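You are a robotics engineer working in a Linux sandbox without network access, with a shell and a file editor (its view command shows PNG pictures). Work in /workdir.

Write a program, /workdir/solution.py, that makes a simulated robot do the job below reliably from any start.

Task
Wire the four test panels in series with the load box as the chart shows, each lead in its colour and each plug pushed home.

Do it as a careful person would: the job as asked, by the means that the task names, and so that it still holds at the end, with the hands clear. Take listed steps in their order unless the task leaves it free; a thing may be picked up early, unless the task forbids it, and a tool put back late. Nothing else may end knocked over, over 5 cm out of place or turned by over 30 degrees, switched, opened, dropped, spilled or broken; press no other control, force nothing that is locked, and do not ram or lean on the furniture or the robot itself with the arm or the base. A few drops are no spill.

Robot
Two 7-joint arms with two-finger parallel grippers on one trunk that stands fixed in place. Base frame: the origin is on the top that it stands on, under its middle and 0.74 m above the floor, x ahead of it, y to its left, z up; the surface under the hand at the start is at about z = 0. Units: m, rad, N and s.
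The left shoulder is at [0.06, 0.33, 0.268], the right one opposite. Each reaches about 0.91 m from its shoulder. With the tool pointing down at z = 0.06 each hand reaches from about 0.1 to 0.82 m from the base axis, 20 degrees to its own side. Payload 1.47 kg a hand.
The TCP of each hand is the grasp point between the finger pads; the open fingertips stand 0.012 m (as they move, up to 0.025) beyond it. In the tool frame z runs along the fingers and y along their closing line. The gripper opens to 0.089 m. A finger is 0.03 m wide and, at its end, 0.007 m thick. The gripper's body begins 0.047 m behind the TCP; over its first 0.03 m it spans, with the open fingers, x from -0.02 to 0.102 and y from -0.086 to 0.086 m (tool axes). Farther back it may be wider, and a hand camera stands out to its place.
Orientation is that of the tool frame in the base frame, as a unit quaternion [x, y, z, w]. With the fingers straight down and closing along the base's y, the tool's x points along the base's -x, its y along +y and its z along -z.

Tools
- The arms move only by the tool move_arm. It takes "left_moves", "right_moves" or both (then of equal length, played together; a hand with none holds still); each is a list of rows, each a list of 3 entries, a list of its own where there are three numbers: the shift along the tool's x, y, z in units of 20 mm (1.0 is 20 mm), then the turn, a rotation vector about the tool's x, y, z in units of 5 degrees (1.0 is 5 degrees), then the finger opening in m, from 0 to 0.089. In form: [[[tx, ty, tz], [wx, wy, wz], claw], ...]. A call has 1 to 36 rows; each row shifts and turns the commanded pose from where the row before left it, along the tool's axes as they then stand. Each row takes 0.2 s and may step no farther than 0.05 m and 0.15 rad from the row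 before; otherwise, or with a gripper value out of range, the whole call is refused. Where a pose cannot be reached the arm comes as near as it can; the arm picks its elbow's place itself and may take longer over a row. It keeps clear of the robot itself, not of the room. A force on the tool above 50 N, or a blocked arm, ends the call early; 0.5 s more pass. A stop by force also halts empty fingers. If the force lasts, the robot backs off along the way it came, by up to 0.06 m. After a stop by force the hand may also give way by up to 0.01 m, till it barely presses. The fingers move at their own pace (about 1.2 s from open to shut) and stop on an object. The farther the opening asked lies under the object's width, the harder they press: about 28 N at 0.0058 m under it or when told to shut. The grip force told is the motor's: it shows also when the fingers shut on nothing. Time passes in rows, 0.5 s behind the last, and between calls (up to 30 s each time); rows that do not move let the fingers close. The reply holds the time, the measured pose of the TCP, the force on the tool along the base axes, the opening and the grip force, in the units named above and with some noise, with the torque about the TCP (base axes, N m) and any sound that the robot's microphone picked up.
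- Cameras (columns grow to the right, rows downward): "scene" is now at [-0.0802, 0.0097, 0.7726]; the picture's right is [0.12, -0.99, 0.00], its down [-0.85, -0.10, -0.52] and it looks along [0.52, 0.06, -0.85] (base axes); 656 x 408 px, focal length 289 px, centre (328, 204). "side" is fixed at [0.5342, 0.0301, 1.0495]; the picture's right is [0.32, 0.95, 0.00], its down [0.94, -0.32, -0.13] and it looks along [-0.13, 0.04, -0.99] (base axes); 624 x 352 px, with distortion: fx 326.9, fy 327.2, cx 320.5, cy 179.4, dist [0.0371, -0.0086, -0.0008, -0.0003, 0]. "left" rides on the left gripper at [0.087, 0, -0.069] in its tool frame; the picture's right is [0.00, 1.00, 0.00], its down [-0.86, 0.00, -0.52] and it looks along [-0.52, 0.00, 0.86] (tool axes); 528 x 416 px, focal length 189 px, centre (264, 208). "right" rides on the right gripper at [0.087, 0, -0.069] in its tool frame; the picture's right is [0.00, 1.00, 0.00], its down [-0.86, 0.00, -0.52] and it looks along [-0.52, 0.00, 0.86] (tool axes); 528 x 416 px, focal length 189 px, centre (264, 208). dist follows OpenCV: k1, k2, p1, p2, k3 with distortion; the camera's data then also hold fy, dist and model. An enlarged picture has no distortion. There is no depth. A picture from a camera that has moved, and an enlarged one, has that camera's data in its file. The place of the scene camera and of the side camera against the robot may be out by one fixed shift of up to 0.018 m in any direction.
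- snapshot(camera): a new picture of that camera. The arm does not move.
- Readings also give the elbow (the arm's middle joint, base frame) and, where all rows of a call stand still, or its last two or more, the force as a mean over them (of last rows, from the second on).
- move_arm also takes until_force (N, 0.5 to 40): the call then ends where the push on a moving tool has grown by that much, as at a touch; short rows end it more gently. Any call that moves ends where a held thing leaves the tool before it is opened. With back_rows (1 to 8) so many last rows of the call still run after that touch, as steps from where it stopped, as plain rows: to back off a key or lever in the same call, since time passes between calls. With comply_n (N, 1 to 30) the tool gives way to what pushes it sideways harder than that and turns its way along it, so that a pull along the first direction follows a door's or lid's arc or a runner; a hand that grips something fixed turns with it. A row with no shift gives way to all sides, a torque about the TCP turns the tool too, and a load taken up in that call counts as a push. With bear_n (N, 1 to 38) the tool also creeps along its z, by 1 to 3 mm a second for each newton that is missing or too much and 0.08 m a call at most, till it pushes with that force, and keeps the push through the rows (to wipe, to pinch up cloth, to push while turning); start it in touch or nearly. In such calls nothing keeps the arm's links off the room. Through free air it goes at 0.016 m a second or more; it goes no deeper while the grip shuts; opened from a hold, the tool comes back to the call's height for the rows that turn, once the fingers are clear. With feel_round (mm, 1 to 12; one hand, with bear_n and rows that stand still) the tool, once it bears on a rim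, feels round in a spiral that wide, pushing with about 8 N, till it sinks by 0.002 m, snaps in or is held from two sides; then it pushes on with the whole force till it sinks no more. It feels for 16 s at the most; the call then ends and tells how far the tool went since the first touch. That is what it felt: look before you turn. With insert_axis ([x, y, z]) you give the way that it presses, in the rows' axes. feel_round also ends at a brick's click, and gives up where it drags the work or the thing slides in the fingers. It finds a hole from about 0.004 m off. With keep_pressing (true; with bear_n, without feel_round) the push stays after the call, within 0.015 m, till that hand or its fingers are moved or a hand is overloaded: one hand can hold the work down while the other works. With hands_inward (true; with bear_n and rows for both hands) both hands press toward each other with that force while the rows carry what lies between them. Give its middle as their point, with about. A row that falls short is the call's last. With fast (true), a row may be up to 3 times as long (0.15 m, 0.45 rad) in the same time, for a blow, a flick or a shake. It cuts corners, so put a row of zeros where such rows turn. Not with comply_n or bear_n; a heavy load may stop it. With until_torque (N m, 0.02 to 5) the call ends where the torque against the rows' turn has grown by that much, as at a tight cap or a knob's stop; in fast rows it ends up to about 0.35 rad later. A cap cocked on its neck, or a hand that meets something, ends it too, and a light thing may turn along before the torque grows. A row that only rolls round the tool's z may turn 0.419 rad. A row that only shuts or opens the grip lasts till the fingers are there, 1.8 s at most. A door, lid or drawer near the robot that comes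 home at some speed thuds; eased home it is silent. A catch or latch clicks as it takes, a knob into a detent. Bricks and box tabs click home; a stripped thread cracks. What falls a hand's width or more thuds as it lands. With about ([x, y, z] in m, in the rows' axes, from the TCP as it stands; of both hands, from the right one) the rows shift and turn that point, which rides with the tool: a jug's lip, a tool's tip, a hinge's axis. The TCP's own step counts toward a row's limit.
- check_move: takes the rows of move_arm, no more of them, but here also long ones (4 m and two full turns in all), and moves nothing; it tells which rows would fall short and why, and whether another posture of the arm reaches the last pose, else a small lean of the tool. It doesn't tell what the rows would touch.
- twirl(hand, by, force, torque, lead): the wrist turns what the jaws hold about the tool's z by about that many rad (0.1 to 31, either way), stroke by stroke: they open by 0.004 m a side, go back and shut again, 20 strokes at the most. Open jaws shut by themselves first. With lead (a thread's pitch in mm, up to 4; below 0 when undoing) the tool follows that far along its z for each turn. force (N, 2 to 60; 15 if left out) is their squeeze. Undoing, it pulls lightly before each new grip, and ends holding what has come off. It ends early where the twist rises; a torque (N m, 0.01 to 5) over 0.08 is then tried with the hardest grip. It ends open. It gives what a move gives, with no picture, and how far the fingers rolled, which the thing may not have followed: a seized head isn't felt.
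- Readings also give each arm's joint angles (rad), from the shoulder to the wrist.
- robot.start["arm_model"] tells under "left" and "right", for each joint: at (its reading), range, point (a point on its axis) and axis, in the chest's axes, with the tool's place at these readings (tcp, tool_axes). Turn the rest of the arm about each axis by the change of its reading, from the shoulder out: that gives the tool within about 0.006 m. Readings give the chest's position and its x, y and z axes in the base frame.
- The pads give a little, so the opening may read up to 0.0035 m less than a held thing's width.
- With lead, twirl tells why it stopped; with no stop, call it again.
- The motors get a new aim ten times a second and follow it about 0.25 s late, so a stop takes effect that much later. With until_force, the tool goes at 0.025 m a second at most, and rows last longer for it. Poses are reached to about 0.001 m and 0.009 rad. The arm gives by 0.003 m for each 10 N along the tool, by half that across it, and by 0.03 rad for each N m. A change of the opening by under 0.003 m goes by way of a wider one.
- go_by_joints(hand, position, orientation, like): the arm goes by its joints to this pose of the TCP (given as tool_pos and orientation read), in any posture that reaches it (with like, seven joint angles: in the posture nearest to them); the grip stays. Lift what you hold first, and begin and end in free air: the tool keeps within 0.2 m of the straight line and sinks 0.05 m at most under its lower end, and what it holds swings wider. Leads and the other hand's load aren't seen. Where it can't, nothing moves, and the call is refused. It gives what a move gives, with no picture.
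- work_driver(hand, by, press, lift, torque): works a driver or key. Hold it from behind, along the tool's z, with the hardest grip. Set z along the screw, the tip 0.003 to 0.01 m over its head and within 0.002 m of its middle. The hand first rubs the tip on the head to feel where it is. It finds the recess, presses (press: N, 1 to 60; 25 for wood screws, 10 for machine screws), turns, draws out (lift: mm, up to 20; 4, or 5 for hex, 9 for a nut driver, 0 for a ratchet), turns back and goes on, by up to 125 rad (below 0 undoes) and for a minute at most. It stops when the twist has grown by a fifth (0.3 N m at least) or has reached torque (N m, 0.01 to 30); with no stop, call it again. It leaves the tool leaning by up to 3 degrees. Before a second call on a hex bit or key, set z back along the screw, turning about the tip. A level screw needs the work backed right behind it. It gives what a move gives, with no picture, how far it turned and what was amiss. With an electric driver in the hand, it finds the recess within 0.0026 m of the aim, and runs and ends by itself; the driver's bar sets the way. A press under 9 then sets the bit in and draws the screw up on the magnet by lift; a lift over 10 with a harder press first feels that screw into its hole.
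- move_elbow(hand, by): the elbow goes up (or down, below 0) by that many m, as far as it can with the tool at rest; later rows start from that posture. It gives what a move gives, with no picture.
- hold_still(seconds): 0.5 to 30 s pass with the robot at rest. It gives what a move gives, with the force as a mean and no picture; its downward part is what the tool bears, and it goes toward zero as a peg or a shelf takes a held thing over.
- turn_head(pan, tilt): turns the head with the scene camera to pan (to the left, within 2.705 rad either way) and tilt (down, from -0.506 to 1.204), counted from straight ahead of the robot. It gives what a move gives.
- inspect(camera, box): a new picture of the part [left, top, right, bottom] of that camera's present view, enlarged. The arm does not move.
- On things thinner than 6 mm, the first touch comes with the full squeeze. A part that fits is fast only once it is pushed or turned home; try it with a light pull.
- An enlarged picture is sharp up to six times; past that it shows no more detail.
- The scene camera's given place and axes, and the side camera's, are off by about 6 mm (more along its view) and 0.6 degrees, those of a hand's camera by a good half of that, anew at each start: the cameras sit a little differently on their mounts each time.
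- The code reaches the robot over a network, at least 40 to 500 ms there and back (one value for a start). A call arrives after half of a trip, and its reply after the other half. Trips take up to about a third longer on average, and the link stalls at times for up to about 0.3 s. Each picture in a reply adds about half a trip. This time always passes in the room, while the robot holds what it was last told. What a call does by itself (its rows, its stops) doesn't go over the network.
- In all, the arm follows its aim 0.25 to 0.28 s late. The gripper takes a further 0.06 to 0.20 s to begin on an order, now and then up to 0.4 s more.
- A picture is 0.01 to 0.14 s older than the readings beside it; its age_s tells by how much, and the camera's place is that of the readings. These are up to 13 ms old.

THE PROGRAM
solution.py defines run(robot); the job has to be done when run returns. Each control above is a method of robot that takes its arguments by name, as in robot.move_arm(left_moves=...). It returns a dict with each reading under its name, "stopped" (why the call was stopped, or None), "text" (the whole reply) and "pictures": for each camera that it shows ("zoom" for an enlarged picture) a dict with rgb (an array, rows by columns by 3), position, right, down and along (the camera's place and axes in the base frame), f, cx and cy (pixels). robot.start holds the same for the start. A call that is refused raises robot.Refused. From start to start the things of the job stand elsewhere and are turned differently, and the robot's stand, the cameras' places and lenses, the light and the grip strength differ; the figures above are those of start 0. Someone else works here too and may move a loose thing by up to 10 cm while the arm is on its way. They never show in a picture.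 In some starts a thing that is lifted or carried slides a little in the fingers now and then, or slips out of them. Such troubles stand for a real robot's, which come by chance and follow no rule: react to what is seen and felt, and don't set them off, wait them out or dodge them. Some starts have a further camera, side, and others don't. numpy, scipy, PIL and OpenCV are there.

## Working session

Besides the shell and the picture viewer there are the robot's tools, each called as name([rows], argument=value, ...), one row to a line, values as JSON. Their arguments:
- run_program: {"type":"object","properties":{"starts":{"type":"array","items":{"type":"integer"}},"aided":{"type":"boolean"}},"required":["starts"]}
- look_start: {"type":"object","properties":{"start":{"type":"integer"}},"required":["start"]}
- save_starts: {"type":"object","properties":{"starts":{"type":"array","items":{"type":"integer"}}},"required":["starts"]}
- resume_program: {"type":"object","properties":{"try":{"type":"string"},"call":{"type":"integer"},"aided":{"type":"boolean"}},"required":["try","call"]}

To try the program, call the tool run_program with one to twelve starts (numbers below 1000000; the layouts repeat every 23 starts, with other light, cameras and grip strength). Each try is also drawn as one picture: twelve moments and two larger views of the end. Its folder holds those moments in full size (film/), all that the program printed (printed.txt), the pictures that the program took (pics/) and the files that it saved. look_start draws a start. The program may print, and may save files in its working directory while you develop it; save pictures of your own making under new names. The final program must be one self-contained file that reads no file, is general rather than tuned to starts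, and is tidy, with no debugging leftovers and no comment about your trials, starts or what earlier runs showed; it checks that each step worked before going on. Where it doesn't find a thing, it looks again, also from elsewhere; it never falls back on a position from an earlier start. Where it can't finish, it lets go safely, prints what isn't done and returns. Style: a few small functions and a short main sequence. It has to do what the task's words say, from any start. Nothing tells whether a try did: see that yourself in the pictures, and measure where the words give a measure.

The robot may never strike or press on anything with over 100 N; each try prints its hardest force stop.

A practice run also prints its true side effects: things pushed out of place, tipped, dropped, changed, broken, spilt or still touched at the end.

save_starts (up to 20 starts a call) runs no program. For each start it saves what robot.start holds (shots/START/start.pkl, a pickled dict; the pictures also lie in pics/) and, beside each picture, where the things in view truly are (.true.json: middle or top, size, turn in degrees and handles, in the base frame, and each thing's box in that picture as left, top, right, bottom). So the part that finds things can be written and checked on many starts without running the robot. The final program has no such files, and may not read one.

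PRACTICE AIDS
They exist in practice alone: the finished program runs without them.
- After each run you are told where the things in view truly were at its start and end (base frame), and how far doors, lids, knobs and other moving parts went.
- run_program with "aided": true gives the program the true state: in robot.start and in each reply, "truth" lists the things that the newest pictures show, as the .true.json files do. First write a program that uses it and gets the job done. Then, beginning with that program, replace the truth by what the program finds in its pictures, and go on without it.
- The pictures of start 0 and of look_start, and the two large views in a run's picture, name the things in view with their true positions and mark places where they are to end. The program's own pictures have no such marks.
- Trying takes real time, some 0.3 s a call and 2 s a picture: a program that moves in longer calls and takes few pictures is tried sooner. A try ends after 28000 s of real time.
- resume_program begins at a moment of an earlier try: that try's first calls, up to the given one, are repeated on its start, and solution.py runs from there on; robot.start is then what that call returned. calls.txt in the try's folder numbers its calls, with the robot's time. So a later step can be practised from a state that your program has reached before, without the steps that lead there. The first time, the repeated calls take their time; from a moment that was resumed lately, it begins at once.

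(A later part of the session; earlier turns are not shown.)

View /workdir/tmp/a.png

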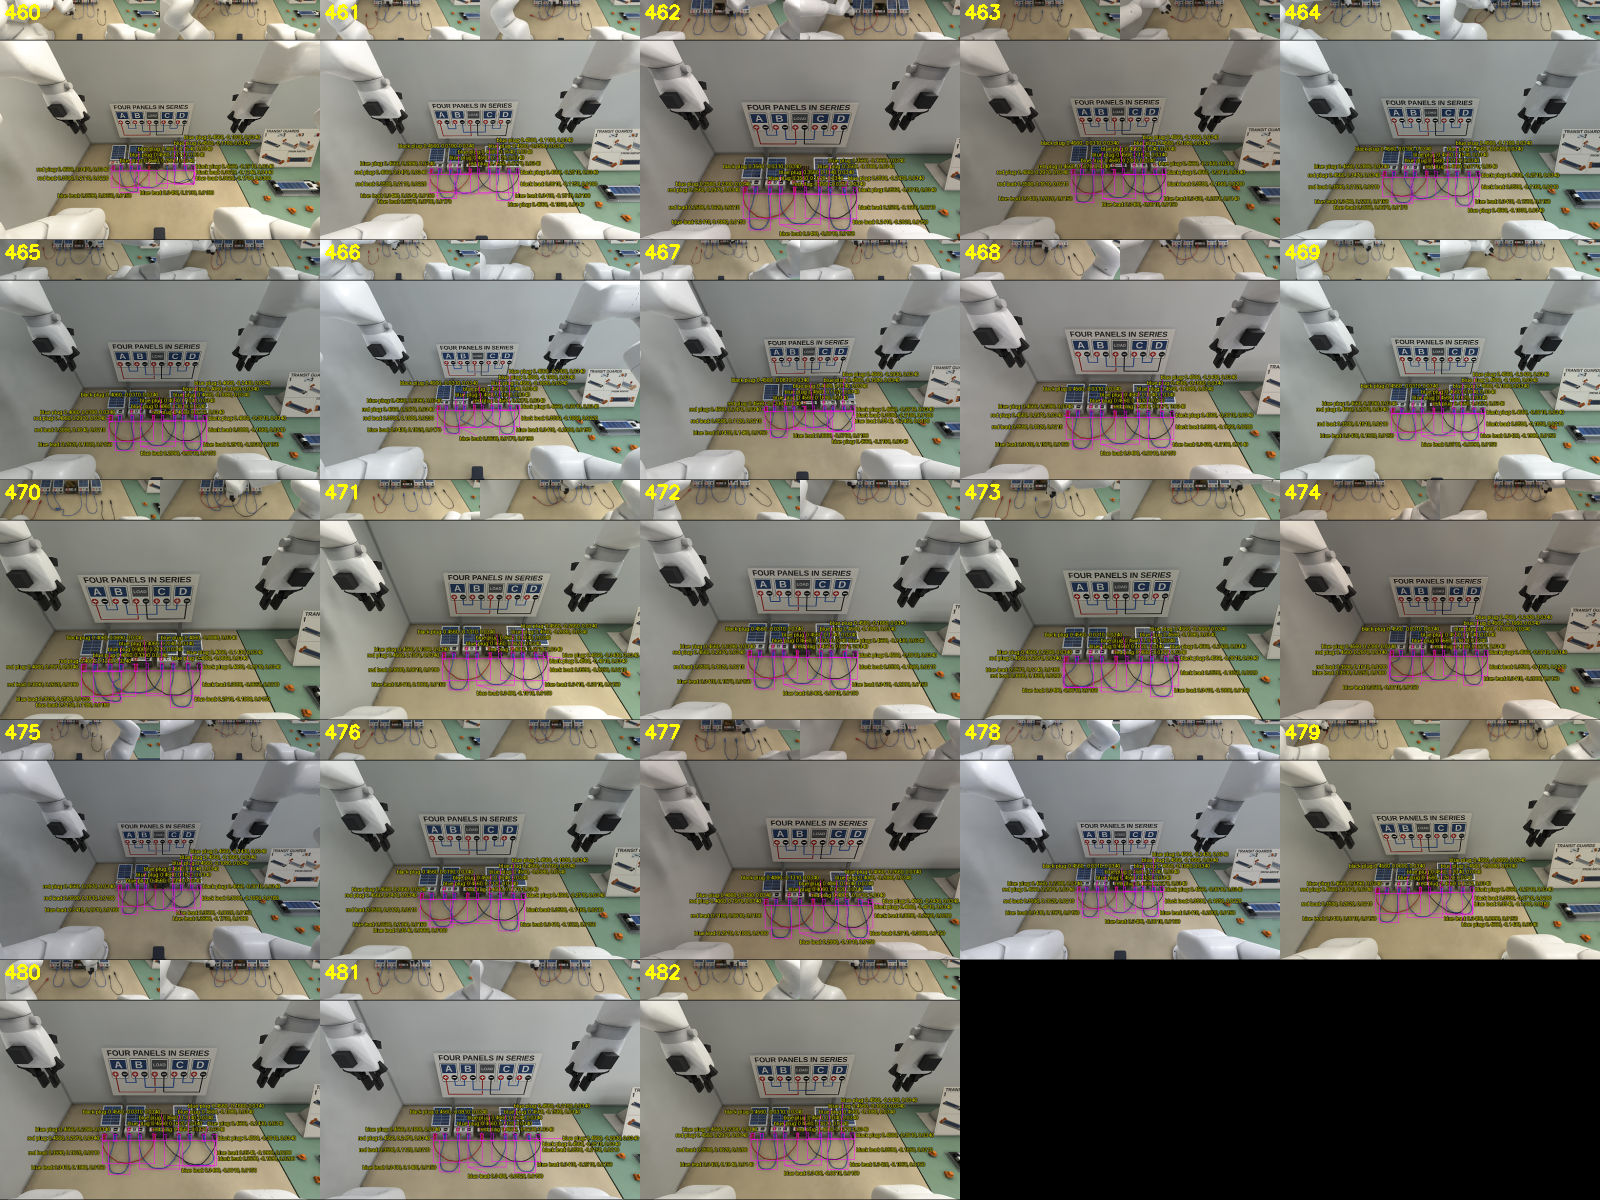

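```bash
cd /workdir && cmp solution.py tmp/final_032.py && echo "identical to tested build" && python3 -m py_compile solution.py && wc -l solution.py && grep -nE "open\(|pickle|truth|imread|imwrite|np\.load|np\.save" solution.py; echo "grep rc=$?"
```

```text
identical to tested build
1101 solution.py
grep rc=1
```

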